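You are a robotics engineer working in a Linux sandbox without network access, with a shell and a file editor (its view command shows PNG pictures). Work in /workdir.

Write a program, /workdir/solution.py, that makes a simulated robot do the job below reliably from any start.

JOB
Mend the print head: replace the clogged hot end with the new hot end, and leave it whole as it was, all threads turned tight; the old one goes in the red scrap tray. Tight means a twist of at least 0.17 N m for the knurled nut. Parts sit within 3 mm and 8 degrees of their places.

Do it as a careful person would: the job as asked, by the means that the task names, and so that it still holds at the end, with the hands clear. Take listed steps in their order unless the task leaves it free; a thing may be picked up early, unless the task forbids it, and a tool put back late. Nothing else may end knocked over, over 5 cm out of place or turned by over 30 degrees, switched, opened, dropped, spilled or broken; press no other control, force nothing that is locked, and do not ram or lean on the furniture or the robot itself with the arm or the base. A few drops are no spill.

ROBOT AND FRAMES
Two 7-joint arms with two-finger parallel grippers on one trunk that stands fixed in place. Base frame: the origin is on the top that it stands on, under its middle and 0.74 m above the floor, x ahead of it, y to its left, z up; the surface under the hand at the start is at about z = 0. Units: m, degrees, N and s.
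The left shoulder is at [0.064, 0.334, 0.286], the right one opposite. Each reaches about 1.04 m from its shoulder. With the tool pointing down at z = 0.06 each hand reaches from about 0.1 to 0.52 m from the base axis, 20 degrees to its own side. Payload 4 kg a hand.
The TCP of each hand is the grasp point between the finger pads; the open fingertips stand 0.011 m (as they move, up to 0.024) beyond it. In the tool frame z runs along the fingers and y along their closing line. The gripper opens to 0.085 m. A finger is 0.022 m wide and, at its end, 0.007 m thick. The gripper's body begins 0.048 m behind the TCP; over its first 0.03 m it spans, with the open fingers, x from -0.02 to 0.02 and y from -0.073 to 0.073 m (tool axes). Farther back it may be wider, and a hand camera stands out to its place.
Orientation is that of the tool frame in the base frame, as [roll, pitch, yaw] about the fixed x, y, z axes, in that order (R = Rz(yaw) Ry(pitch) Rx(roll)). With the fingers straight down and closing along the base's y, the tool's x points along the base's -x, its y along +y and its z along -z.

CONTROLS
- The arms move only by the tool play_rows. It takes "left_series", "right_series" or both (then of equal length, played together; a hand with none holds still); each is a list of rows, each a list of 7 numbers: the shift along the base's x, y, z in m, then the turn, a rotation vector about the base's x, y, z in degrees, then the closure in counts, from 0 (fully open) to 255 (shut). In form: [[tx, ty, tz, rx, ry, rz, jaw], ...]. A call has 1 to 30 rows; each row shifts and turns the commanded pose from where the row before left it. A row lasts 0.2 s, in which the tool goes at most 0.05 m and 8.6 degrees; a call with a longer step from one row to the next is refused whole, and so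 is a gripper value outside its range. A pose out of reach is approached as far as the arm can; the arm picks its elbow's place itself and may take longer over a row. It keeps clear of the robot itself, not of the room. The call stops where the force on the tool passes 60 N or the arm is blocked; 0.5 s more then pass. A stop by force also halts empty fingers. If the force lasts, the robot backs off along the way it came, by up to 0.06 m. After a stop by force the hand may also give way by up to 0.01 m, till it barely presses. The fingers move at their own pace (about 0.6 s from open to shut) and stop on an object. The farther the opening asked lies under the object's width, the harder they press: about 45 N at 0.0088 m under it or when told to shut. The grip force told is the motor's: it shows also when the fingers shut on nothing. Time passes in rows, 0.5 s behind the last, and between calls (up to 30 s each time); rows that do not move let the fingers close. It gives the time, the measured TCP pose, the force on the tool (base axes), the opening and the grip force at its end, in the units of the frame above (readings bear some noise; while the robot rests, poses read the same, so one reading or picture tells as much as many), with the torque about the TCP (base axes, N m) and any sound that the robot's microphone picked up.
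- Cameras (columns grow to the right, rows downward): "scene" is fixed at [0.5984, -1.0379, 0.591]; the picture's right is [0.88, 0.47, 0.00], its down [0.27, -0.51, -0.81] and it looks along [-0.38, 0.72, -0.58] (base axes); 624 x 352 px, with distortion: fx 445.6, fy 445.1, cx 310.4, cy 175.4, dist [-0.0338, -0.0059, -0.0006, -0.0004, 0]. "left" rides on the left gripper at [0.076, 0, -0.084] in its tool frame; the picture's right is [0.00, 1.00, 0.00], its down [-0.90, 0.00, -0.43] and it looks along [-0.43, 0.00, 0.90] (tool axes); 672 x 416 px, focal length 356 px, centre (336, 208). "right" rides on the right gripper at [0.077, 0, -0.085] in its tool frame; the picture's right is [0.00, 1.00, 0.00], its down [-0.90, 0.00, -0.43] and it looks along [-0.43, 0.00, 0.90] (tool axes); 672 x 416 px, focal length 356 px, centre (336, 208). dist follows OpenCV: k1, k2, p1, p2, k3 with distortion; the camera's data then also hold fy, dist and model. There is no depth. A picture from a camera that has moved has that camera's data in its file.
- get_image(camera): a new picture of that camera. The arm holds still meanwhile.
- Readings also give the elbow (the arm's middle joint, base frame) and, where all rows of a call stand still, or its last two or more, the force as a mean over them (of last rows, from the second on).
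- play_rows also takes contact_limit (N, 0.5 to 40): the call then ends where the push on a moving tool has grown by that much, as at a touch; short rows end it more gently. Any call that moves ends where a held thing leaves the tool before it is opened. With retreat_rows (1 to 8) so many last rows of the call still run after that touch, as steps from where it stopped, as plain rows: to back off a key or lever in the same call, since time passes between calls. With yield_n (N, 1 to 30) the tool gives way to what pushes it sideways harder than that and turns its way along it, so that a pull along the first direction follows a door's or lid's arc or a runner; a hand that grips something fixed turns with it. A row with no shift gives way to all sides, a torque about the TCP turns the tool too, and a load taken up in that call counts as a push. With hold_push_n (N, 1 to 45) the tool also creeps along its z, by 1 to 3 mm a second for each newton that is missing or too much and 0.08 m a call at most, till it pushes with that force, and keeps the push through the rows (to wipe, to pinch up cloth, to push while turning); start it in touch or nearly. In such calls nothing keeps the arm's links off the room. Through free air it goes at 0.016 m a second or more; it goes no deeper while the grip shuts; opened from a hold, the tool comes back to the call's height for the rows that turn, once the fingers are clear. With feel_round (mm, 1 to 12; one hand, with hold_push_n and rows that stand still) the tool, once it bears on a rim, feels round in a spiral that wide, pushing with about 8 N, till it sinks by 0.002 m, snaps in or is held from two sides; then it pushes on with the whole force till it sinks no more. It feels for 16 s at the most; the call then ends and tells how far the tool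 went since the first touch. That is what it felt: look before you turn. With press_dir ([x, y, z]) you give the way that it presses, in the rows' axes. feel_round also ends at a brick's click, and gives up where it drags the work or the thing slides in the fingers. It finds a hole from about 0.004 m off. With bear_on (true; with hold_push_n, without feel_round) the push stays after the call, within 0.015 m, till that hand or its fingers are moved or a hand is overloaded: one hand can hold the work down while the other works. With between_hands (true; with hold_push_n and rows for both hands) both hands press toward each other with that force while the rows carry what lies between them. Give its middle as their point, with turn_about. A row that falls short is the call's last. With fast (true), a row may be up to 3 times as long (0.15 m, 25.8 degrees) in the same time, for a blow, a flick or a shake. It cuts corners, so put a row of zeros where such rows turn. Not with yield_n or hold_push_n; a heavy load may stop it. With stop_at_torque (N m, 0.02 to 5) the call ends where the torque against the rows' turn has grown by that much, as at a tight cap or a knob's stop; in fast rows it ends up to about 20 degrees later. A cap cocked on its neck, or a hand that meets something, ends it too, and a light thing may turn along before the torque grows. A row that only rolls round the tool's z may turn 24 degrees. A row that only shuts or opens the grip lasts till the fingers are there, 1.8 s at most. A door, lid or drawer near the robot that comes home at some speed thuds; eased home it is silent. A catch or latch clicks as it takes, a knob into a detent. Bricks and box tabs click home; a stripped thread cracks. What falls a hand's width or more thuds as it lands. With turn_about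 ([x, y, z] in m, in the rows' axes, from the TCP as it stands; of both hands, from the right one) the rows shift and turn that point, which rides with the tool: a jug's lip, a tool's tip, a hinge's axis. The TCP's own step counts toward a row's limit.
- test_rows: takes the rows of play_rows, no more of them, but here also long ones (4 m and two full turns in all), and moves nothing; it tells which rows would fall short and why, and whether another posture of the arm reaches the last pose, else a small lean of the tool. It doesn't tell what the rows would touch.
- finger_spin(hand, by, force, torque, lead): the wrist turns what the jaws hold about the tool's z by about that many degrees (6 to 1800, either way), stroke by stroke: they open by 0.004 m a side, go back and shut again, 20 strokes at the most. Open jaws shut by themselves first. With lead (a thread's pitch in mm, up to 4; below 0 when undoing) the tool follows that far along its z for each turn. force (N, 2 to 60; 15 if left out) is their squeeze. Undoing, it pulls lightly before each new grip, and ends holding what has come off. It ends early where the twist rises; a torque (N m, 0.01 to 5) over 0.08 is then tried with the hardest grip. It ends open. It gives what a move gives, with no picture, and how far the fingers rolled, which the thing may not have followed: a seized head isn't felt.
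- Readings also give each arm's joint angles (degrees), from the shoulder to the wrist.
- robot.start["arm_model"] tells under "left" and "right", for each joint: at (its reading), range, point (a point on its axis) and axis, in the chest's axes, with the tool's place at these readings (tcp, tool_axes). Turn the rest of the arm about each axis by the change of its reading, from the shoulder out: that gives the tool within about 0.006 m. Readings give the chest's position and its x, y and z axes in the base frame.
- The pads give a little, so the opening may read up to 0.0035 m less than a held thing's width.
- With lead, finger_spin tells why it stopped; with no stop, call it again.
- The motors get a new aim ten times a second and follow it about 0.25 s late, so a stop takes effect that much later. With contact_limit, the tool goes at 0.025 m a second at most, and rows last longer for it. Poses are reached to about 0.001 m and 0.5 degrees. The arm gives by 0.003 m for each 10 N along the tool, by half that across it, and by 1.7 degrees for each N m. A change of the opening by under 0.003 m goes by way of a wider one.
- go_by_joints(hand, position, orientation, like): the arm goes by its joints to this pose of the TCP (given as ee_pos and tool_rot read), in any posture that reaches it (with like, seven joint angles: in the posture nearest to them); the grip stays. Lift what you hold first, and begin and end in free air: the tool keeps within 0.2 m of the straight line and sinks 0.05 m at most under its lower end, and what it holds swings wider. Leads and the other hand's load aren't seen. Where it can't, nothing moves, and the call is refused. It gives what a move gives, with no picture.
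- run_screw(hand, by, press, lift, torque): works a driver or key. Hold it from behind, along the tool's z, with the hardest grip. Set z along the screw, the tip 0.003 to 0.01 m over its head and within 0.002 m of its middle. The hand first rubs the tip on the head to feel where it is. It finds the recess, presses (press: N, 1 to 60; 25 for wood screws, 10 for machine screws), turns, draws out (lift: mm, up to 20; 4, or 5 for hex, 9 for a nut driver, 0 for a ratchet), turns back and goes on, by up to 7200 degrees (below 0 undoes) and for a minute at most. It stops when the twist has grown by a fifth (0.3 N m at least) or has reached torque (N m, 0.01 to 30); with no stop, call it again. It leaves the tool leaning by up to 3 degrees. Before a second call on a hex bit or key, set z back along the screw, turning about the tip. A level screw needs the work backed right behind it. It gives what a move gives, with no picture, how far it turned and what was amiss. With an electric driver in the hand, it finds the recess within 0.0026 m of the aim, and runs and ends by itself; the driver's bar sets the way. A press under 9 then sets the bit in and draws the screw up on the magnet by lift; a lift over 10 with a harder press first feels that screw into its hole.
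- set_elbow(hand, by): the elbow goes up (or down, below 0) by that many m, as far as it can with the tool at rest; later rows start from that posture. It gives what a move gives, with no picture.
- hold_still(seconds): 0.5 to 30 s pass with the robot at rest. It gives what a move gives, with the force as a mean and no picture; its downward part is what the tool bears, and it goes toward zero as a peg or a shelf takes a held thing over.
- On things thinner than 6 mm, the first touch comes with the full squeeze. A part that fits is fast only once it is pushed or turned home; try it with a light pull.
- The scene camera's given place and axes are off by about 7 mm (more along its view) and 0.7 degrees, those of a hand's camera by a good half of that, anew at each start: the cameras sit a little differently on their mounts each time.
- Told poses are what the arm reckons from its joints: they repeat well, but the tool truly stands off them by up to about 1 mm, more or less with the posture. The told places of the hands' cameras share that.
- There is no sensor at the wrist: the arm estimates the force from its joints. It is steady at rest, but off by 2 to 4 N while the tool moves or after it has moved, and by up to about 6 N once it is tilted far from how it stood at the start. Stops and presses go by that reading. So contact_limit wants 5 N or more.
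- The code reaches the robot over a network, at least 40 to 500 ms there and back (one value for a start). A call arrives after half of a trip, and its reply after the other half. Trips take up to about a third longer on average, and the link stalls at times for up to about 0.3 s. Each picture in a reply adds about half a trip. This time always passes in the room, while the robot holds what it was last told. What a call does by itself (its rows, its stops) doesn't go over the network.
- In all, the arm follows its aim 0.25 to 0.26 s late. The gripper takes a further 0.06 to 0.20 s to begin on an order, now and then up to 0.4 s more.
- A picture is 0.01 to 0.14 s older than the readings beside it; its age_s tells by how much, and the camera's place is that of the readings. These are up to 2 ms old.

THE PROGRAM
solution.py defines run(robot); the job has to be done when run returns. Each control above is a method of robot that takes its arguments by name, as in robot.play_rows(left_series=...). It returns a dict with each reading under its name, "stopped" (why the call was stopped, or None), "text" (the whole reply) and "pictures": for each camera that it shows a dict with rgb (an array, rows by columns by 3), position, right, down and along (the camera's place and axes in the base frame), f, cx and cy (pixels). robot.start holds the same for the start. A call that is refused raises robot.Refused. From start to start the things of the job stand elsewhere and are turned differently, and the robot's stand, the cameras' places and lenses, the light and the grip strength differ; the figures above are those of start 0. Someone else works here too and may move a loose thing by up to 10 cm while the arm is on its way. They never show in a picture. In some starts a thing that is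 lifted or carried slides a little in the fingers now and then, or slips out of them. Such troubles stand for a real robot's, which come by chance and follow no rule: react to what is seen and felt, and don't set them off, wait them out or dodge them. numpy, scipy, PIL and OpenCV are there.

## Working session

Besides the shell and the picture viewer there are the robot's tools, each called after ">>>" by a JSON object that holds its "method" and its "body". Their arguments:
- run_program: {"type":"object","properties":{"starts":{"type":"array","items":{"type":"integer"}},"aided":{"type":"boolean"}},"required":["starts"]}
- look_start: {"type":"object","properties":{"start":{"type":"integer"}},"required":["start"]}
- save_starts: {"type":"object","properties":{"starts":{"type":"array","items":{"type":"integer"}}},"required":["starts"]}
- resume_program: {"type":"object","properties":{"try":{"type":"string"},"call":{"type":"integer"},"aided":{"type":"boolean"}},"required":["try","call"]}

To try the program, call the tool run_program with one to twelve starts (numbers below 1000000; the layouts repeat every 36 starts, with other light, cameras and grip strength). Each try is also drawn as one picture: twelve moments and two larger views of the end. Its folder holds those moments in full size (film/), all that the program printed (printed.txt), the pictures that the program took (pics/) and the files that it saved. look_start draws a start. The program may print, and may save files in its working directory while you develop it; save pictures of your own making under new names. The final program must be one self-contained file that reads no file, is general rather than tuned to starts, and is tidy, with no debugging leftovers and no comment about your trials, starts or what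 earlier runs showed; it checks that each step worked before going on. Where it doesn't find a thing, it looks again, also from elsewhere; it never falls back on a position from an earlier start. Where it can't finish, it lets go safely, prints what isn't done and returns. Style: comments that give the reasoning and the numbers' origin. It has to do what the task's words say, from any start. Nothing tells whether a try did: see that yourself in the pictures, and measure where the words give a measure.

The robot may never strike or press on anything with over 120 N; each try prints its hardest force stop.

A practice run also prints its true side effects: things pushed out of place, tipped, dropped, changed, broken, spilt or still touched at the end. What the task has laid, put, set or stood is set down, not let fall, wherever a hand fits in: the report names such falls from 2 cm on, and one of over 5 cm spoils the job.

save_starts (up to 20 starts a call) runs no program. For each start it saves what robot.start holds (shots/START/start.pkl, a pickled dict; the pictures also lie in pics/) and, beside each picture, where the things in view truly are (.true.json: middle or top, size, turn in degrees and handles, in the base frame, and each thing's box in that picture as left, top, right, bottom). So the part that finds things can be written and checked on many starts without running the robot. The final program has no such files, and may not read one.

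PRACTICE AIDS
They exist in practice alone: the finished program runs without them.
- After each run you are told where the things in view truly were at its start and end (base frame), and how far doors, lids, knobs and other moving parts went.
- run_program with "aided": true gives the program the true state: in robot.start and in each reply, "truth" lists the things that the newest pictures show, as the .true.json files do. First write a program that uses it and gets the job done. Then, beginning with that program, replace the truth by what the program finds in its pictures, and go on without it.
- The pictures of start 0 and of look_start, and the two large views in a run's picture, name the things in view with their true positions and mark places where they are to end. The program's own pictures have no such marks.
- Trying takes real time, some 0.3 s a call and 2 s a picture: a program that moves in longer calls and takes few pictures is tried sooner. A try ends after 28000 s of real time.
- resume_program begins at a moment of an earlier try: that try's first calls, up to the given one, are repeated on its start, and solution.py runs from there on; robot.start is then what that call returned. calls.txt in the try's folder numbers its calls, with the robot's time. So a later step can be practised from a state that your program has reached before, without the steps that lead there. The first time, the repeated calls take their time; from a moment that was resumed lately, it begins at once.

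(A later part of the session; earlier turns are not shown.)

View /workdir/v/m1.png

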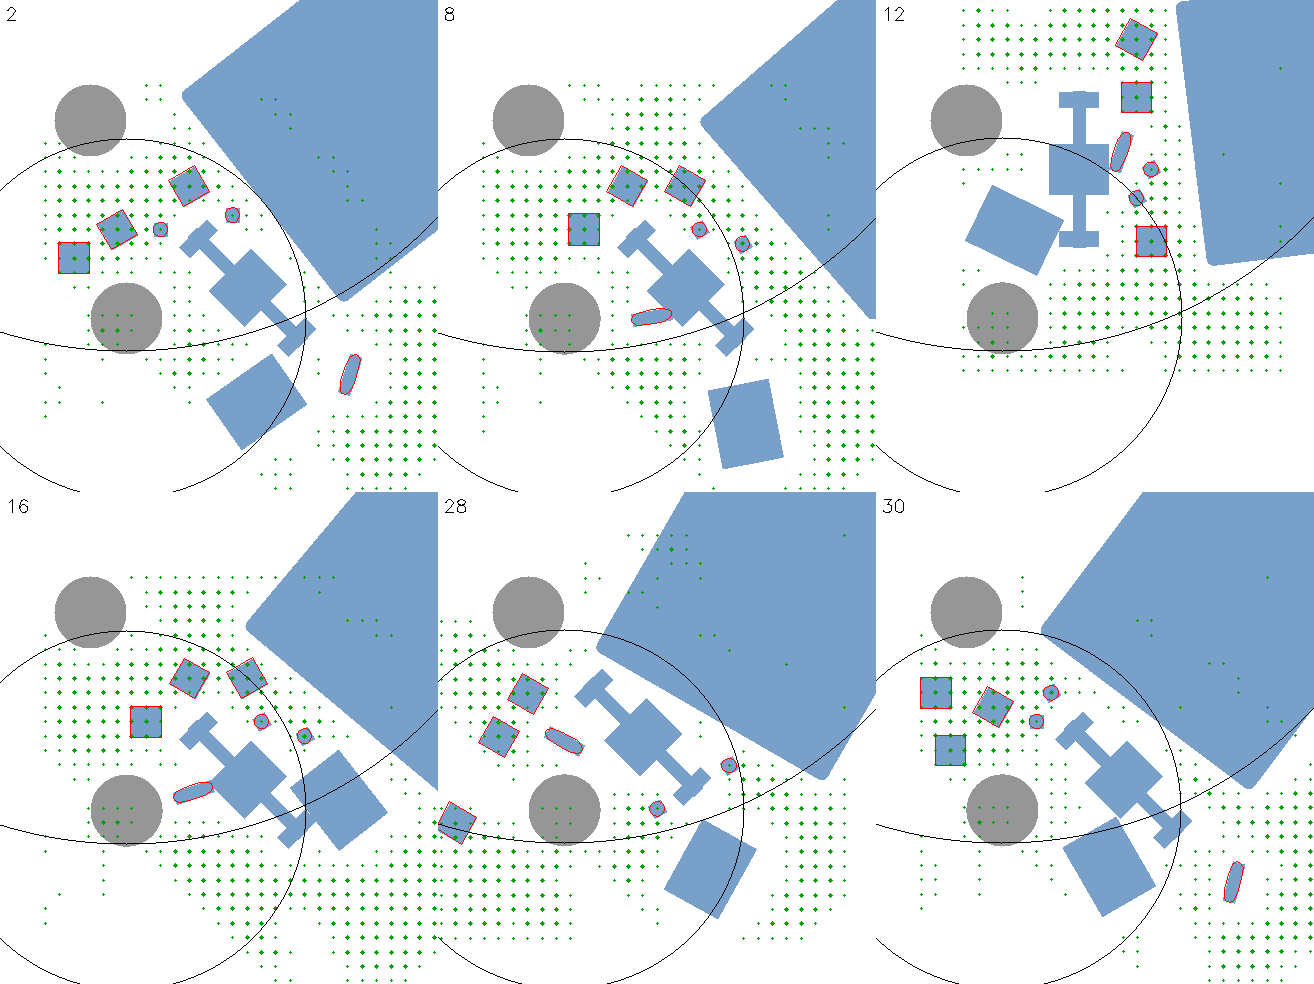

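View /workdir/v/m2.png

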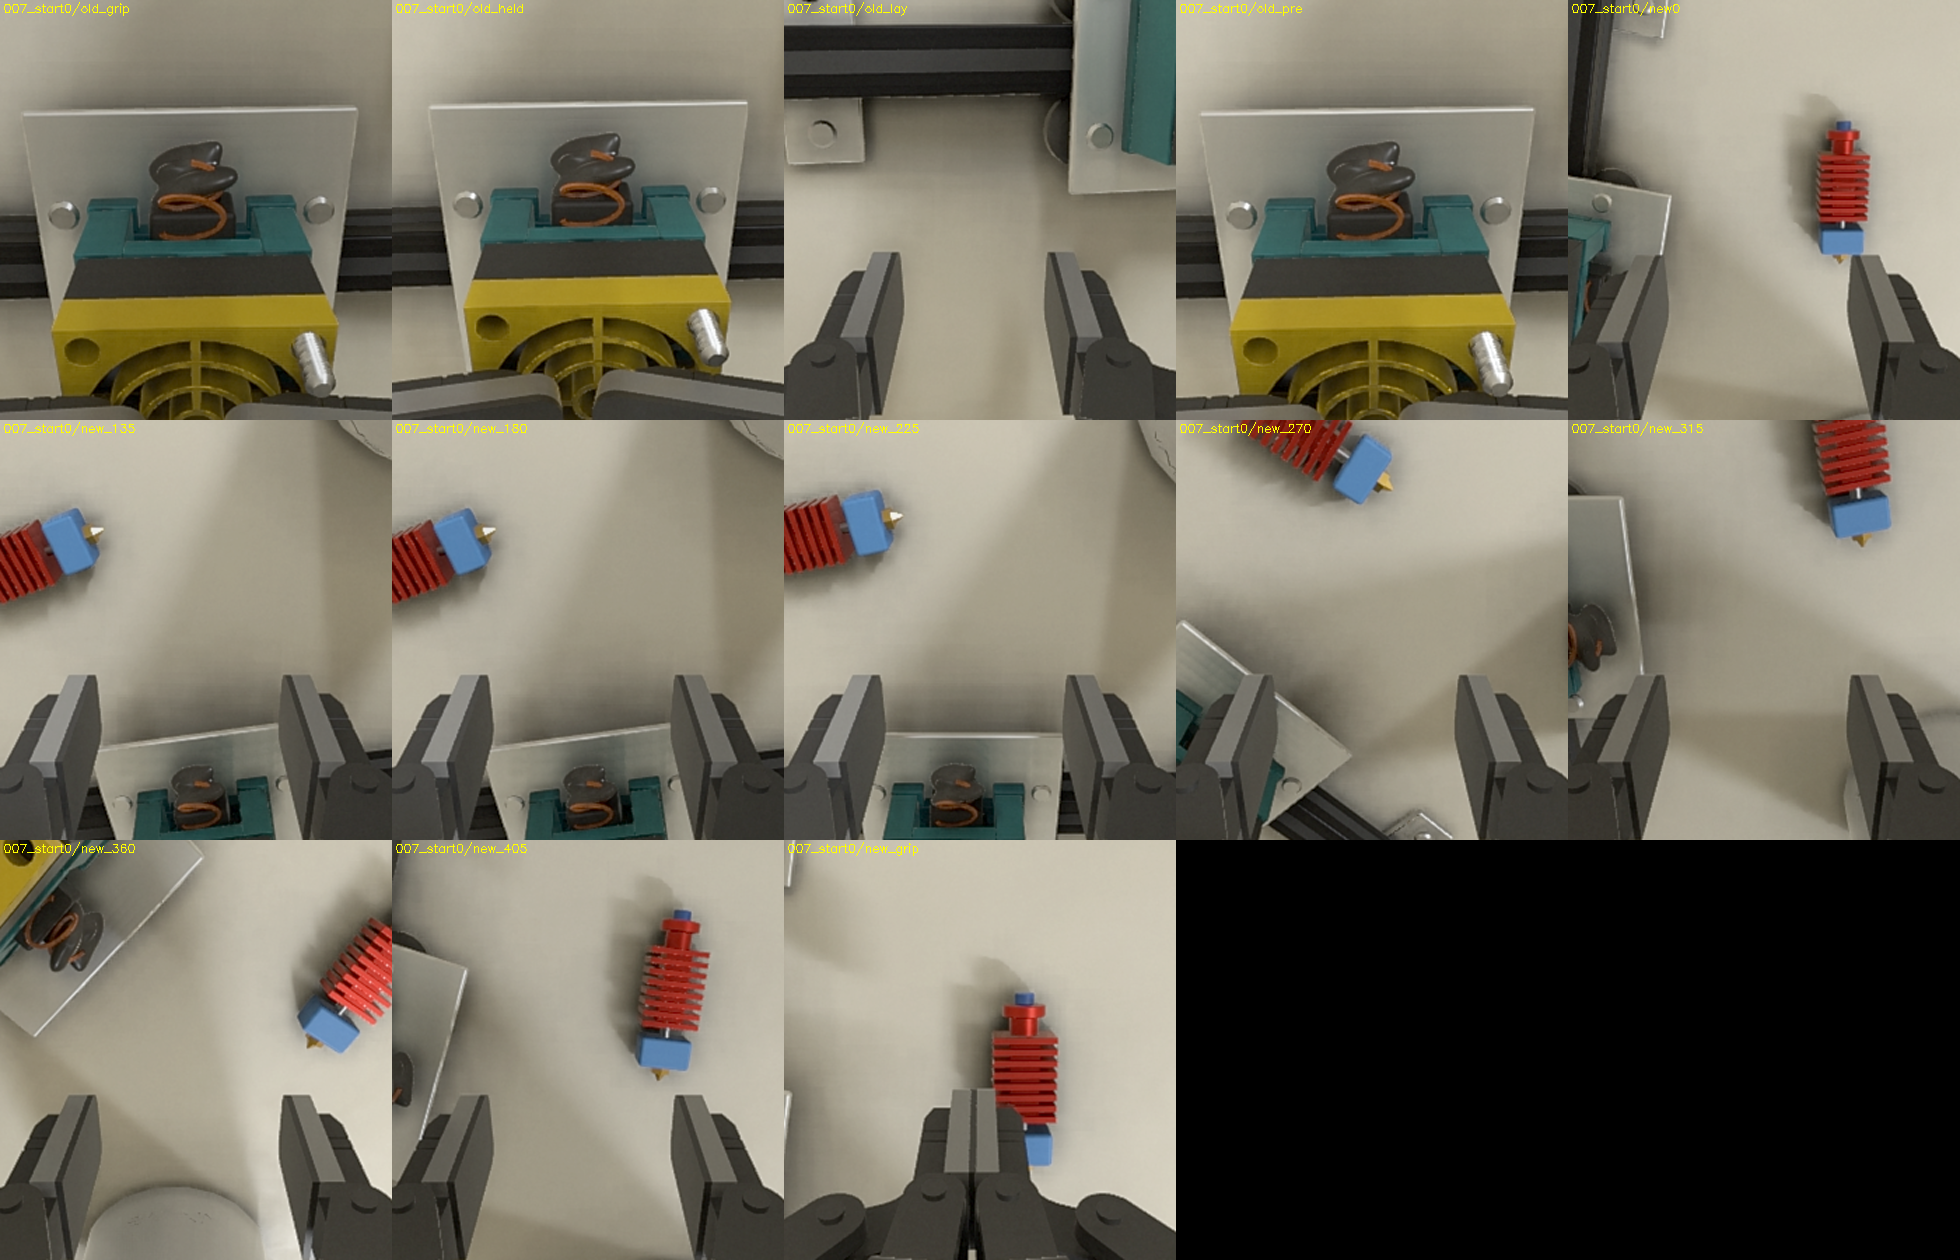

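```bash
cd /workdir && ls && wc -l src/*.py && cat src/10_geom.py src/20_models.py src/25_things.py
```

```text
cal0.pkl
cal1.pkl
dbg.py
dev.py
e1.py
e2.py
e3.py
e4.py
e5.py
e6.py
lib0.py
m1.py
m2.py
m3.py
m4.py
meas.py
mk.sh
mont.py
pics
plan.py
runs
shots
solution.py
src
start0
sub.py
t1.py
t2.py
t3.py
t4.py
tab.py
v
x1.py
x2.py
x3.py
   95 src/10_geom.py
   95 src/20_models.py
   87 src/25_things.py
  288 src/30_vision.py
   61 src/35_survey.py
  161 src/40_arm.py
  195 src/45_room.py
   90 src/50_mover.py
  154 src/55_finder.py
  163 src/60_handler.py
  250 src/70_job.py
 1639 total
import itertools
from types import SimpleNamespace

import cv2
import numpy as np
from scipy import ndimage
from scipy.spatial import ConvexHull
from scipy.spatial.transform import Rotation

MM = 0.001
UP = np.array([0.0, 0.0, 1.0])


class Trouble(Exception):
    """A step did not work; the caller may try it again."""


# ---------------------------------------------------------------------------
# Poses: 4x4 matrices, metres and degrees
# ---------------------------------------------------------------------------

def shift(x=0.0, y=0.0, z=0.0):
    pose = np.eye(4)
    pose[:3, 3] = x, y, z
    return pose


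def turn(x=0.0, y=0.0, z=0.0):
    """The turn by a rotation vector in degrees."""
    pose = np.eye(4)
    pose[:3, :3] = cv2.Rodrigues(np.radians([x, y, z]))[0]
    return pose


def nudge(six):
    """A small motion: three shifts in mm, then a rotation vector in degrees."""
    pose = turn(*six[3:])
    pose[:3, 3] = np.asarray(six[:3]) * MM
    return pose


def inverse(pose):
    return np.linalg.inv(pose)


def apply(pose, points):
    """Points moved by a pose, or by each of a stack of poses."""
    if pose.ndim > 2:
        return points @ pose[..., :3, :3].swapaxes(-1, -2) + pose[..., None, :3, 3]
    return points @ pose[:3, :3].T + pose[:3, 3]


def raised(pose, by):
    return shift(z=by) @ pose


def at_height(pose, z):
    return raised(pose, z - pose[2, 3])


def turn_between(a, b):
    """Rotation vector (base axes, degrees) that takes pose a's axes to b's."""
    return Rotation.from_matrix(b[:3, :3] @ a[:3, :3].T).as_rotvec(degrees=True)


def wrap(degrees, period=360.0):
    return (degrees + period / 2) % period - period / 2


def bearing(vector):
    return np.degrees(np.arctan2(vector[1], vector[0]))


def tilt(pose):
    """Angle of a pose's z axis from straight up."""
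    return np.degrees(np.arccos(np.clip(pose[2, 2], -1, 1)))


def apart(a, b):
    """Level distance between poses."""
    return np.linalg.norm(a[..., :2, 3] - b[..., :2, 3], axis=-1)


def angle_between(a, b):
    return np.degrees(np.arccos(np.clip(((a * b)[..., :3, :3].sum(axis=(-1, -2)) - 1) / 2, -1, 1)))


def unit(vectors):
    return vectors / (np.linalg.norm(vectors, axis=-1, keepdims=True) + 1e-12)


def best_first(entries):
    return sorted(entries, key=lambda entry: -entry[0])


# ---------------------------------------------------------------------------
# Shapes. Sizes are in mm, measured in the hand cameras' pictures.
# ---------------------------------------------------------------------------

def rectangle(x0, x1, y0, y1):
    return np.array([[x0, y0], [x1, y0], [x1, y1], [x0, y1]], float)


def circle(radius, x=0.0, y=0.0, corners=24):
    angles = np.arange(corners) * 2 * np.pi / corners
    return np.c_[x + radius * np.cos(angles), y + radius * np.sin(angles)]


def edge_samples(a, b, face_a, face_b, smooth=False):
    """Rows of (point, direction, the two faces' normals, smooth), 1.5 mm apart."""
    count = int(np.clip(np.linalg.norm(b - a) / (1.5 * MM), 1, 36))
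    points = a + np.outer((np.arange(count) + 0.5) / count, b - a)
    return np.c_[points, np.tile([*unit(b - a), *face_a, *face_b, smooth], (count, 1))]


class Prism:
    """An anticlockwise outline drawn out from low to high along an axis.

    The outline is in (x, y) for the axis z and in (x, z) for the axis y. A prism
    that is not sharp hides what is behind it but offers no edges to fit.
    """

    def __init__(self, colour, outline, low, high, axis='z', sharp=True):
        order = [0, 1, 2] if axis == 'z' else [0, 2, 1]
        count = len(outline)
        ends = [np.c_[outline, np.full(count, h)][:, order] * MM for h in (low, high)]
        step = np.roll(outline, -1, axis=0) - outline
        walls = unit(np.c_[step[:, 1], -step[:, 0], np.zeros(count)][:, order])
        cap = UP[order]
        self.colour = colour
        self.corners = np.vstack(ends)
        self.planes = np.unique(ConvexHull(self.corners).equations.round(7), axis=0)
        self.edges = []
        for i in range(count if sharp else 0):
            j = (i + 1) % count
            self.edges += [
                edge_samples(ends[0][i], ends[0][j], walls[i], -cap),
                edge_samples(ends[1][i], ends[1][j], walls[i], cap),
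                edge_samples(ends[0][j], ends[1][j], walls[i], walls[j], walls[i] @ walls[j] > 0.8)]

    def hides(self, eye, points):
        """Whether the sight lines to the points pass through it, 0.2 mm deep or more."""
        normals = self.planes[:, :3]
        height = points @ normals.T + self.planes[:, 3] + 0.2 * MM
        climb = (eye - points) @ normals.T
        cut = -height / np.where(np.abs(climb) < 1e-12, 1e-12, climb)
        enters = np.where(climb < 0, cut, 0).max(axis=1)
        leaves = np.where(climb >= 0, cut, 1).min(axis=1)
        return enters < leaves


def mark(outline, z, facing=1):
    """Edges of a hole, ring or label on a level face."""
    points = np.c_[outline, np.full(len(outline), z)] * MM
    return [edge_samples(a, b, facing * UP, facing * UP)
            for a, b in zip(points, np.roll(points, -1, axis=0))]


class Shape:
    """A rigid thing made of prisms, with marks on its faces."""

    def __init__(self, prisms, marks=()):
        self.prisms = prisms
        self.edges = np.vstack([e for p in prisms for e in p.edges] + [e for m in marks for e in m])
        self.corners = np.vstack([p.corners for p in prisms])
        self.splits = np.cumsum([len(p.corners) for p in prisms])[:-1]
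        self.lows = np.array([p.corners.min(axis=0) for p in prisms])
        self.highs = np.array([p.corners.max(axis=0) for p in prisms])
        self.low, self.high = self.lows.min(axis=0), self.highs.max(axis=0)

    def far_to_near(self, eye):
        """The prisms' order for painting: upward if they are a stack, else by distance."""
        middles = (self.lows + self.highs) / 2
        if np.ptp(middles[:, 2]) > 5 * MM:
            return np.argsort(-np.abs(middles[:, 2] - eye[2]))
        return np.argsort(-np.linalg.norm(middles - eye, axis=1))

    def hides(self, eye, points):
        return np.any([p.hides(eye, points) for p in self.prisms], axis=0)

    def visible_edges(self, eye):
        """Points and directions of the edges seen from the eye, all in its own frame."""
        sight = eye - self.edges[:, :3]
        front_a = (sight * self.edges[:, 6:9]).sum(axis=1) > 0
        front_b = (sight * self.edges[:, 9:12]).sum(axis=1) > 0
        edges = self.edges[np.where(self.edges[:, 12] > 0, front_a != front_b, front_a | front_b)]
        edges = edges[~self.hides(eye, edges[:, :3])]
        return edges[:, :3], edges[:, 3:6]


ANY, PALE, DARK, YELLOW, TEAL, BLUE, RED, BROWN = range(1, 9)


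def square(half):
    return rectangle(-half, half, -half, half)


def hot_end_shape(fin_colour, block_colour, nozzle):
    """Origin under the middle of the eight fins; the nozzle points along -y."""
    fins = [Prism(fin_colour, rectangle(-10.85, 10.85, y - 1.05, y + 1.05), 0, 16)
            for y in range(-14, 15, 4)]
    return Shape(fins + [
        Prism(fin_colour, circle(5, 0, 8, 12), -15, 15, 'y', sharp=False),
        Prism(fin_colour, circle(5, 0, 8, 12), 15, 21.8, 'y'),
        Prism(fin_colour, circle(7, 0, 8), 21.8, 25.4, 'y'),
        Prism(BLUE, circle(3.3, 0, 8, 12), 25.4, 29.3, 'y'),
        Prism(block_colour, rectangle(-9.4, 9.4, -31.3, -19.9), 1, 15),
        nozzle])


STUDS = [(-20, -20), (20, 20)]
CORNER_HOLES = [circle(3, x, y, 12) for x in (-20, 20) for y in (-20, 20)]

NEW_HOT_END = hot_end_shape(RED, BLUE, Prism(ANY, circle(3.5, 0, 8, 6), -38, -31.3, 'y', sharp=False))
OLD_HOT_END = hot_end_shape(BROWN, DARK, Prism(DARK, circle(7.5, 0, 8, 8), -45, -31.3, 'y', sharp=False))
NUT = Shape([Prism(YELLOW, circle(12.1), 4.8, 13.3), Prism(YELLOW, circle(5.5), 0, 4.8),
             Prism(None, circle(5.5), 13.3, 14, sharp=False)],
            [mark(circle(2.95), 14), mark(circle(2.95), 0, -1)])
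GUARD = Shape([Prism(YELLOW, square(25), 0, 9)],
              [mark(outline, 9) for outline in CORNER_HOLES + [circle(22.1, corners=60)]])
FAN = Shape([Prism(DARK, square(24.9), 0, 15), Prism(PALE, circle(10), 14.9, 15, sharp=False)],
            [mark(circle(10.1, corners=40), 15)]
            + [mark(outline, z, facing) for z, facing in ((15, 1), (0, -1))
               for outline in CORNER_HOLES + [circle(23.1, corners=60)]])
# The clamp is a bridge: two cheeks and two cross pieces with a window between them.
CLAMP = Shape([Prism(None, np.array([[-25.9, 0], [-15.5, 0], [-15.5, 16.5], [15.5, 16.5], [15.5, 0],
                                     [25.9, 0], [25.9, 22], [-25.9, 22]]), -25.9, 25.9, 'y')]
              + [Prism(TEAL, rectangle(x, x + 10.4, -25.9, 25.9), 0, 22, sharp=False) for x in (-25.9, 15.5)]
              + [Prism(TEAL, rectangle(-15.5, 15.5, y, y + 14.9), 16.5, 22, sharp=False) for y in (-25.9, 11)],
              [mark(rectangle(-15.4, 15.4, -11, 11), 22), mark(rectangle(-15.4, 15.4, -11, 11), 16.5, -1)]
              + [mark(circle(3.2, *stud, 12), z, facing) for stud in STUDS for z, facing in ((22, 1), (0, -1))])
TRAY = Shape([Prism(RED, rectangle(-49, 49, -64, 64), 0, 22)])

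# Heights of the parts' undersides in the assembled head, and of the studs' tips.
HOT_END_Z, CLAMP_Z, FAN_Z, GUARD_Z, NUT_Z, STUD_TIP_Z = 36, 36, 58, 73, 82, 92

# The head's frame lies on the table under its middle, x along the rail. Only what
# looks the same after half a turn is modelled; the old hot end tells the way round.
CARRIAGE_PRISMS = ([Prism(DARK, rectangle(x, x + 88, -9.8, 9.8), 3, 23) for x in (-130, 42)]
                   + [Prism(ANY, rectangle(-42, 42, -50, 50), 26, 30, sharp=False),
                      Prism(TEAL, square(26), 30, CLAMP_Z)])
BOLTS = [mark(circle(3.6, x, y, 12), 33.7) for x in (-33.8, 33.8) for y in (-22, 22)]
CARRIAGE = Shape(CARRIAGE_PRISMS, BOLTS)
HEAD = Shape(CARRIAGE_PRISMS
             + [Prism(TEAL, square(26), CLAMP_Z, FAN_Z, sharp=False),
                Prism(DARK, square(25), FAN_Z, GUARD_Z, sharp=False),
                Prism(YELLOW, square(25), GUARD_Z, NUT_Z)]
             + [Prism(YELLOW, circle(12.1, *stud), NUT_Z + 4.8, NUT_Z + 13.3) for stud in STUDS],
             BOLTS + [mark(outline, NUT_Z) for outline in CORNER_HOLES + [circle(22.1, corners=60)]]
             + [mark(circle(2.95, *stud, 12), NUT_Z + 14) for stud in STUDS])
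STUD_SHAPE = Shape([Prism(ANY, circle(2.5, *stud, 8), CLAMP_Z, STUD_TIP_Z) for stud in STUDS])

# The leaflet is an A3 sheet that leans back; its frame is the middle of its foot.
SHEET = Shape([Prism(ANY, rectangle(-210, 210, 0, 297), -4, 0)])
SHEET_LEAN = turn(x=62)


def tip_reach(opening):
    """How far the fingertips stand beyond the TCP: they swing on links of 57 mm."""
    return np.sqrt(0.05715 ** 2 - (opening / 2 - 0.0052) ** 2) - 0.0325


def finger_prisms(outline, inner, outer, sharp=True):
    return [Prism(ANY, outline, inner, outer, 'y', sharp), Prism(ANY, outline, -outer, -inner, 'y', sharp)]


def finger_shape(opening):
    """The two pads in the tool's frame, exactly, and roughly the links behind them."""
    tip, gap = tip_reach(opening) / MM, opening / 2 / MM
    pad = np.array([[-10.9, -37.4], [10.9, -37.4], [10.9, -4.2], [9.7, -1.2],
                    [6.7, 0], [-6.7, 0], [-9.7, -1.2], [-10.9, -4.2]]) + [0, tip]
    return Shape(finger_prisms(pad, gap, gap + 6.7)
                 + finger_prisms(rectangle(-8, 8, tip - 40, tip - 9), gap + 7, gap + 14, False)
                 + finger_prisms(rectangle(-14, 14, tip - 70, tip - 43), gap + 1, gap + 26, False)
                 + finger_prisms(rectangle(-14, 14, tip - 70, tip - 46), gap + 26, gap + 60, False))
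```

```bash
cd /workdir && cat src/30_vision.py src/35_survey.py
```

```text
# ---------------------------------------------------------------------------
# Seeing: colours find a thing roughly, edges place it to a fraction of a pixel
# ---------------------------------------------------------------------------

def sample(image, uv):
    """Bilinear values at a two-dimensional array of pixel places."""
    return cv2.remap(image, uv.astype(np.float32), None, cv2.INTER_LINEAR, borderMode=cv2.BORDER_REPLICATE)


def grown(mask, pixels):
    return cv2.dilate(mask.astype(np.uint8), np.ones((2 * pixels + 1,) * 2, np.uint8)) > 0


def told_camera(picture):
    pose = shift(*picture['position'])
    pose[:3, :3] = Rotation.from_matrix(np.c_[picture['right'], picture['down'], picture['along']]).as_matrix()
    return pose


class View:
    """One picture with its camera, balanced so that the table is white."""

    def __init__(self, picture, arm=None):
        self.focal = np.array([picture['f'], picture.get('fy', picture['f'])])
        self.centre = np.array([picture['cx'], picture['cy']]) - 0.5
        rgb = np.ascontiguousarray(picture['rgb'])
        if picture.get('dist') is not None:
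            lens = np.array([[self.focal[0], 0, self.centre[0]], [0, self.focal[1], self.centre[1]], [0, 0, 1]])
            straight = cv2.initUndistortRectifyMap(lens, np.asarray(picture['dist'], float), None, lens,
                                                   rgb.shape[1::-1], cv2.CV_32FC2)[0]
            rgb = sample(rgb, straight)
        self.size = np.array(rgb.shape[1::-1])
        # Table, walls and floor are all pale and fill the brighter half of every picture.
        pixels = rgb[::4, ::4].reshape(-1, 3)
        white = np.median(pixels[pixels.min(axis=1) >= np.percentile(pixels.min(axis=1), 50)], axis=0)
        self.image = cv2.GaussianBlur((rgb / np.maximum(white, 1)).astype(np.float32), (0, 0), 0.7)
        self.colours = self._colours()
        # A hand's camera is placed by the tool's reading and the mount as last measured.
        self.arm, self.told = arm, told_camera(picture)
        self.fingers = np.zeros(self.colours.shape, bool)
        if arm:
            self.tool, self.opening = arm.pose, arm.opening
            self.mask_fingers()

    def mask_fingers(self):
        self.fingers = grown(self.cover(finger_shape(self.opening), self.tool), 4)

    def _colours(self):
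        hue, saturation, value = cv2.split(cv2.cvtColor(self.image, cv2.COLOR_RGB2HSV))
        colours = np.where(value < 0.55, DARK, PALE).astype(np.uint8)
        vivid = (saturation > 0.36) & (saturation * value > 0.07)
        for colour, low, high in ((RED, -25, 7), (BROWN, 7, 26), (YELLOW, 26, 80),
                                  (TEAL, 160, 205), (BLUE, 205, 250)):
            colours[vivid & ((hue - low) % 360 < high - low)] = colour
        return colours

    @property
    def camera(self):
        return self.tool @ self.arm.mount if self.arm else self.told

    def project(self, points, camera=None):
        local = apply(inverse(self.camera if camera is None else camera), points)
        return local[..., :2] / np.maximum(local[..., 2:], 0.01) * self.focal + self.centre

    def on_level(self, uv, z):
        """Where the sight line through a pixel meets a level plane."""
        camera = self.camera
        ray = camera[:3, :3] @ np.r_[(uv - self.centre) / self.focal, 1]
        return camera[:3, 3] + ray * (z - camera[2, 3]) / min(ray[2], -0.05)

    def shows(self, uv, hidden):
        """Which pixel places are in the picture and not hidden."""
        inside = np.all((uv > 3) & (uv < self.size - 4), axis=-1)
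        index = np.where(inside[..., None], uv + 0.5, 0).astype(int)
        return inside & ~hidden[index[..., 1], index[..., 0]]

    def paint(self, shape, pose):
        """The colours that a shape would show, far prisms first; 0 beside it."""
        canvas = np.zeros(self.colours.shape, np.uint8)
        camera = inverse(pose) @ self.camera
        uv = np.clip(self.project(shape.corners, camera) * 8, -1e5, 1e5).astype(np.int32)
        outlines = np.split(uv, shape.splits)
        for i in shape.far_to_near(camera[:3, 3]):
            if shape.prisms[i].colour:
                cv2.fillConvexPoly(canvas, cv2.convexHull(outlines[i]), shape.prisms[i].colour, shift=3)
        return canvas

    def cover(self, shape, pose):
        return self.paint(shape, pose) > 0

    def overlap(self, shape, pose, hidden):
        """From 0 to 1, how well the colours on and round a shape agree with it."""
        canvas = self.paint(shape, pose)
        left, top, width, height = cv2.boundingRect(canvas)
        rim = max(2, min(width, height) // 7)
        window = np.s_[max(top - rim, 0):top + height + rim, max(left - rim, 0):left + width + rim]
        canvas, colours = canvas[window], self.colours[window]
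        counted = (~hidden[window] | (canvas == colours)) & ~self.fingers[window]
        counted &= grown(canvas, rim) & (canvas != ANY)
        table = np.bincount(canvas[counted] * 9 + colours[counted], minlength=81).reshape(9, 9)
        # A pale table round a thing says nothing against the thing's own pale patches.
        table[0, PALE] = 0
        painted, agreed = table.sum(axis=1)[PALE:], np.diag(table)[PALE:]
        if painted.sum() < max(12, 0.4 * np.count_nonzero(canvas > ANY)):
            return 0.0
        union = painted + table.sum(axis=0)[PALE:] - agreed
        return float(np.average(agreed / np.maximum(union, 1), weights=np.sqrt(painted)))

    def patches(self, colours, hidden, z):
        """Middle (on the level z) and area (m^2) of each patch of these colours."""
        mask = (np.isin(self.colours, colours) & ~hidden).astype(np.uint8)
        mask = cv2.morphologyEx(mask, cv2.MORPH_OPEN, np.ones((2, 2), np.uint8))
        gap = int(np.clip(0.005 * self.focal[0] / self.camera[2, 3], 1, 11)) | 1
        mask = cv2.morphologyEx(mask, cv2.MORPH_CLOSE, np.ones((gap, gap), np.uint8))
        _, _, stats, middles = cv2.connectedComponentsWithStats(mask)
        for pixels, uv in zip(stats[1:, cv2.CC_STAT_AREA], middles[1:]):
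            if pixels >= 12:
                point = self.on_level(uv, z)
                yield point, pixels * (apply(inverse(self.camera), point)[2] / self.focal[0]) ** 2

    def edge_pixels(self, shape, pose, camera, hidden):
        """A shape's visible edge points, their pixel places and their normals there."""
        camera = inverse(pose) @ camera
        points, along = shape.visible_edges(camera[:3, 3])
        uv = self.project(points, camera)
        tangents = unit(self.project(points + along * 1e-4, camera) - uv)
        shown = self.shows(uv, hidden)
        return points[shown], uv[shown], tangents[shown, ::-1] * [-1, 1]

    def nearest_edges(self, uv, normals, reach):
        """Offset along each normal to the nearest clear edge; NaN where there is none."""
        if not len(uv):
            return np.zeros(0)
        steps = np.arange(-reach - 1, reach + 1.01, 0.5)
        line = uv[:, None] + steps[:, None] * normals[:, None]
        beside = (normals[:, ::-1] * [-1.5, 1.5])[:, None]
        profile = sum(sample(self.image, line + k * beside) for k in (-1, 0, 1)) / 3
        slope = np.linalg.norm(profile[:, 2:] - profile[:, :-2], axis=2)
        before, peak, after, steps = slope[:, :-2], slope[:, 1:-1], slope[:, 2:], steps[2:-2]
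        merit = np.where((peak >= before) & (peak > after) & (peak > 0.03),
                         np.sqrt(peak) * np.exp(-0.5 * (steps / (0.6 * reach)) ** 2), 0)
        best = np.arange(len(uv)), merit.argmax(axis=1)
        bend = np.minimum(before[best] - 2 * peak[best] + after[best], -1e-9)
        return np.where(merit[best] > 0, steps[best[1]] + 0.25 * (before[best] - after[best]) / bend, np.nan)

    def support(self, shape, pose, hidden):
        """The share of a shape's visible edges that the picture has within a pixel."""
        _, uv, normals = self.edge_pixels(shape, pose, self.camera, hidden)
        offsets = np.nan_to_num(self.nearest_edges(uv, normals, 2), nan=9)
        return float(np.exp(-(offsets / 1.0) ** 2).sum() / max(len(uv), 20))


def fit_edges(arrange, spread, reaches=(5, 3.5, 2.5, 2, 2)):
    """The numbers for which modelled edges lie best on the pictures' edges.

    arrange(numbers) lists (view, shape, pose, camera, hidden); spread is how far from
    zero each number is expected. Gauss-Newton steps, with stray edges weighed down.
    """
    spread = np.asarray(spread, float)
    numbers = np.zeros(len(spread))
    for reach in reaches:
        varied = [arrange(numbers + step) for step in np.eye(len(spread)) * 0.01]
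        slopes, offsets = [], []
        for i, (view, shape, pose, camera, hidden) in enumerate(arrange(numbers)):
            points, uv, normals = view.edge_pixels(shape, pose, camera, hidden)
            offset = view.nearest_edges(uv, normals, reach)
            found = ~np.isnan(offset)
            moved = [view.project(apply(v[i][2], points), v[i][3]) - uv for v in varied]
            slopes.append(np.einsum('kni,ni->nk', moved, normals)[found] / 0.01)
            offsets.append(offset[found])
        slopes, offsets = np.vstack(slopes), np.concatenate(offsets)
        change = np.zeros(len(spread))
        for _ in range(4):
            # Neighbouring points share their errors, so each counts as a quarter.
            weights = 0.25 / (1 + ((offsets - slopes @ change) / (0.3 * reach)) ** 2)
            change = np.linalg.solve(slopes.T * weights @ slopes + np.diag(spread ** -2),
                                     slopes.T @ (weights * offsets) - numbers / spread ** 2)
        numbers = numbers + change
    return numbers


def moved_about(pivot, six, pose):
    """A pose after a small motion that is given in the axes of, and about, a pivot."""
    return pivot @ nudge(six) @ inverse(pivot) @ pose


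def fit_pose(sights, shape, pose, spread, pivot=None):
    """A pose refined on the edges in (view, hidden) pairs."""
    pivot = shift(*pose[:3, 3]) if pivot is None else pivot
    six = fit_edges(lambda six: [(view, shape, moved_about(pivot, six, pose), view.camera, hidden)
                                 for view, hidden in sights], spread)
    return moved_about(pivot, six, pose)


def climb(merit, pose, steps, pivot=None, halvings=3):
    """Pattern search from a pose for a better merit; steps of 0 are left out."""
    pivot = shift(*pose[:3, 3]) if pivot is None else pivot
    moves = [sign * step for step in np.diag(np.asarray(steps, float)) if step.any() for sign in (1, -1)]
    six, best = np.zeros(6), merit(pose)
    for scale in 0.5 ** np.arange(halvings + 1):
        for _ in range(8):
            before = best
            for move in moves:
                value = merit(moved_about(pivot, six + scale * move, pose))
                if value > best:
                    six, best = six + scale * move, value
            if best == before:
                break
    return best, moved_about(pivot, six, pose)


def lying(shape, attitude, middle, floor=0.0):
    """The pose of a shape that lies on a floor in this attitude, its middle over a point."""
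    corners = apply(attitude, shape.corners)
    centre = apply(attitude, (shape.low + shape.high) / 2)
    return shift(middle[0] - centre[0], middle[1] - centre[1], floor - corners[:, 2].min()) @ attitude


def find_by_colour(view, hidden, shape, colours, attitudes, floor=0.0, wanted=lambda point: True):
    """(overlap, pose) for each patch of about the shape's size, the best first."""
    size = np.sort(shape.high - shape.low)
    found = []
    for point, area in view.patches(colours, hidden, floor + size[0] / 2):
        if 0.25 * size[0] * size[1] < area < 3 * size[1] * size[2] and wanted(point):
            found += best_attitudes(view, hidden, shape, [lying(shape, a, point, floor) for a in attitudes])
    return best_first(found)


def best_attitudes(view, hidden, shape, poses, count=4):
    """(overlap, pose) of the most likely poses, each shifted and turned to its best."""
    def merit(pose):
        return view.overlap(shape, pose, hidden)
    return [climb(merit, pose, [4, 4, 0, 0, 0, 6]) for pose in sorted(poses, key=merit)[-count:]]


def rough_mount(views):
    """A hand camera's mount, to about a millimetre, from where the pads show.

    The mounts differ by some 4 mm across the view and over a centimetre along it, so
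    all such shifts are tried for the one that lays the pads' edges on strong slopes.
    """
    first = views[0]
    mount = inverse(first.tool) @ first.told
    nothing = np.zeros_like(first.fingers)
    points, _, normals = first.edge_pixels(finger_shape(first.opening), np.eye(4), mount, nothing)
    across, along = np.arange(-11, 11.1, 0.75), np.arange(-24, 24.1, 1.5)
    shifts = np.array(list(itertools.product(across, across, along))) * MM
    slopes = [np.dstack(np.gradient(cv2.GaussianBlur(view.image.mean(axis=2), (0, 0), 1.2))[::-1])
              for view in views]
    merits = []
    for some in np.array_split(shifts, 10):
        uv = first.project(apply(inverse(mount), points) - some[:, None], np.eye(4))
        merits.append(sum(np.sqrt(np.abs((sample(slope, uv) * normals).sum(axis=2))).mean(axis=1)
                          for slope in slopes))
    return mount @ shift(*shifts[np.concatenate(merits).argmax()])


def calibrate(arm, views, head=None):
    """Measures the camera's mount on the pads and, if given, on the head, whose pose it returns."""
    mount = arm.mount

    def arrange(numbers):
        sights = []
        for view in views:
            camera = view.tool @ mount @ nudge(numbers[:6])
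            sights.append((view, pads[view], view.tool, camera, np.zeros_like(view.fingers)))
            if head is not None:
                sights.append((view, HEAD, head @ nudge(numbers[6:]), camera, view.fingers))
        return sights

    pads = {view: finger_shape(view.opening) for view in views}
    numbers = fit_edges(arrange, [3, 3, 3, 0.3, 0.3, 0.3, 5, 5, 1, 0.01, 0.01, 3])
    arm.mount = mount @ nudge(numbers[:6])
    for view in views:
        view.mask_fingers()
    return None if head is None else head @ nudge(numbers[6:])


def find_heads(view):
    """(overlap, pose) for what may be the head, the best first: its top is yellow."""
    found = []
    for point, area in view.patches([YELLOW], view.fingers, NUT_Z * MM):
        if 0.0006 < area < 0.008:
            poses = [shift(*point[:2]) @ turn(z=yaw) for yaw in range(0, 180, 10)]
            found += best_attitudes(view, view.fingers, HEAD, poses, 1)
    return best_first(found)


# How dark the leaflet's print is, in tenths, in cells of 15 mm.
LEAFLET_PRINT = np.float32([['.123456789'.index(cell) for cell in row] for row in '''
    1233321233331.........111111 121111.121111221...112112222
    12.....12..13541..1444112353 .1.....1....111.....11111222
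    .1..............12.....12111 124451....451...5661..155521
    ...13421.3641..15661..267511 .....123435421323541..145311
    .......223443232444214455521 .........1124511122432345331
    12...1121..1341...1112223331 12...2431..155.......111111.
    ............................ ...............1252.........
    ..1662...1.23.25673..2134211 ..2661..14.11...235424356442
    ..1442...3441....112111221.1 124553.114552...11111111...1
    24555314455531111111211111.1 2222222223332222333333332222'''.split()])


def print_likeness(view, poses, cell):
    """For each pose of the leaflet, its print's correlation with the view, times the share seen."""
    x, y = np.meshgrid(np.arange(-210, 210, cell) + cell / 2, np.arange(300, 0, -cell) - cell / 2)
    printed = cv2.resize(LEAFLET_PRINT, x.shape[::-1], interpolation=cv2.INTER_AREA).ravel()
    points = apply(poses @ SHEET_LEAN, np.c_[x.ravel(), y.ravel(), np.zeros(x.size)] * MM)
    distance = np.linalg.norm(points.mean(axis=(0, 1)) - view.camera[:3, 3])
    blurred = cv2.GaussianBlur(view.image.min(axis=2), (0, 0), 0.3 * cell * MM * view.focal[0] / distance)
    uv = view.project(points)
    shown = view.shows(uv, view.fingers)
    seen, printed = (unit(shown * (dark - np.sum(dark * shown, 1, keepdims=True) / (shown.sum(1)[:, None] + 1e-6)))
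                     for dark in (-sample(blurred, uv), printed))
    return (seen * printed).sum(axis=1) * shown.mean(axis=1)


def find_leaflet(views, near):
    """(likeness, pose) of the leaflet within 0.4 m of a point: a coarse search, then fine ones."""
    def best_round(pose, offsets, yaws, cell):
        poses = pose @ np.array([shift(x, y) for x in offsets for y in offsets])
        for yaw in yaws:
            likeness = sum(print_likeness(view, poses @ turn(z=yaw), cell) for view in views)
            yield likeness.max(), poses[likeness.argmax()] @ turn(z=yaw)

    coarse = best_first(best_round(shift(*near[:2]), np.linspace(-0.4, 0.4, 41), range(0, 360, 10), 30))
    return best_first(entry for _, pose in coarse[:4]
                      for entry in best_round(pose, np.linspace(-0.02, 0.02, 9), range(-8, 9, 2), 15))[0]


def bare_table(views, near):
    """Places 24 mm apart round a point, and how far bare table was seen to extend from each.

    The table is pale and smooth; the floor beyond its edge is pale too, but speckled.
    """
    steps = np.arange(-0.36, 0.36, 0.003)
    x, y = np.meshgrid(near[0] + steps, near[1] + steps)
    bare, seen = np.zeros((2, *x.shape))
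    for view in views:
        grey = view.image.mean(axis=2)
        rough = cv2.blur(np.abs(cv2.GaussianBlur(grey, (0, 0), 0.8) - cv2.GaussianBlur(grey, (0, 0), 2.5)), (9, 9))
        plain = (view.colours == PALE) & (rough < max(0.012, 3 * np.percentile(rough, 25)))
        uv = view.project(np.dstack([x, y, 0 * x]))
        shown = view.shows(uv, view.fingers)
        bare += shown * sample(plain.astype(np.float32), uv)
        seen += shown
    room = ndimage.distance_transform_edt(np.pad(bare > 0.3 * seen, 1))[1:-1, 1:-1] * 0.003
    return np.dstack([x, y])[::8, ::8].reshape(-1, 2), room[::8, ::8].ravel()
```

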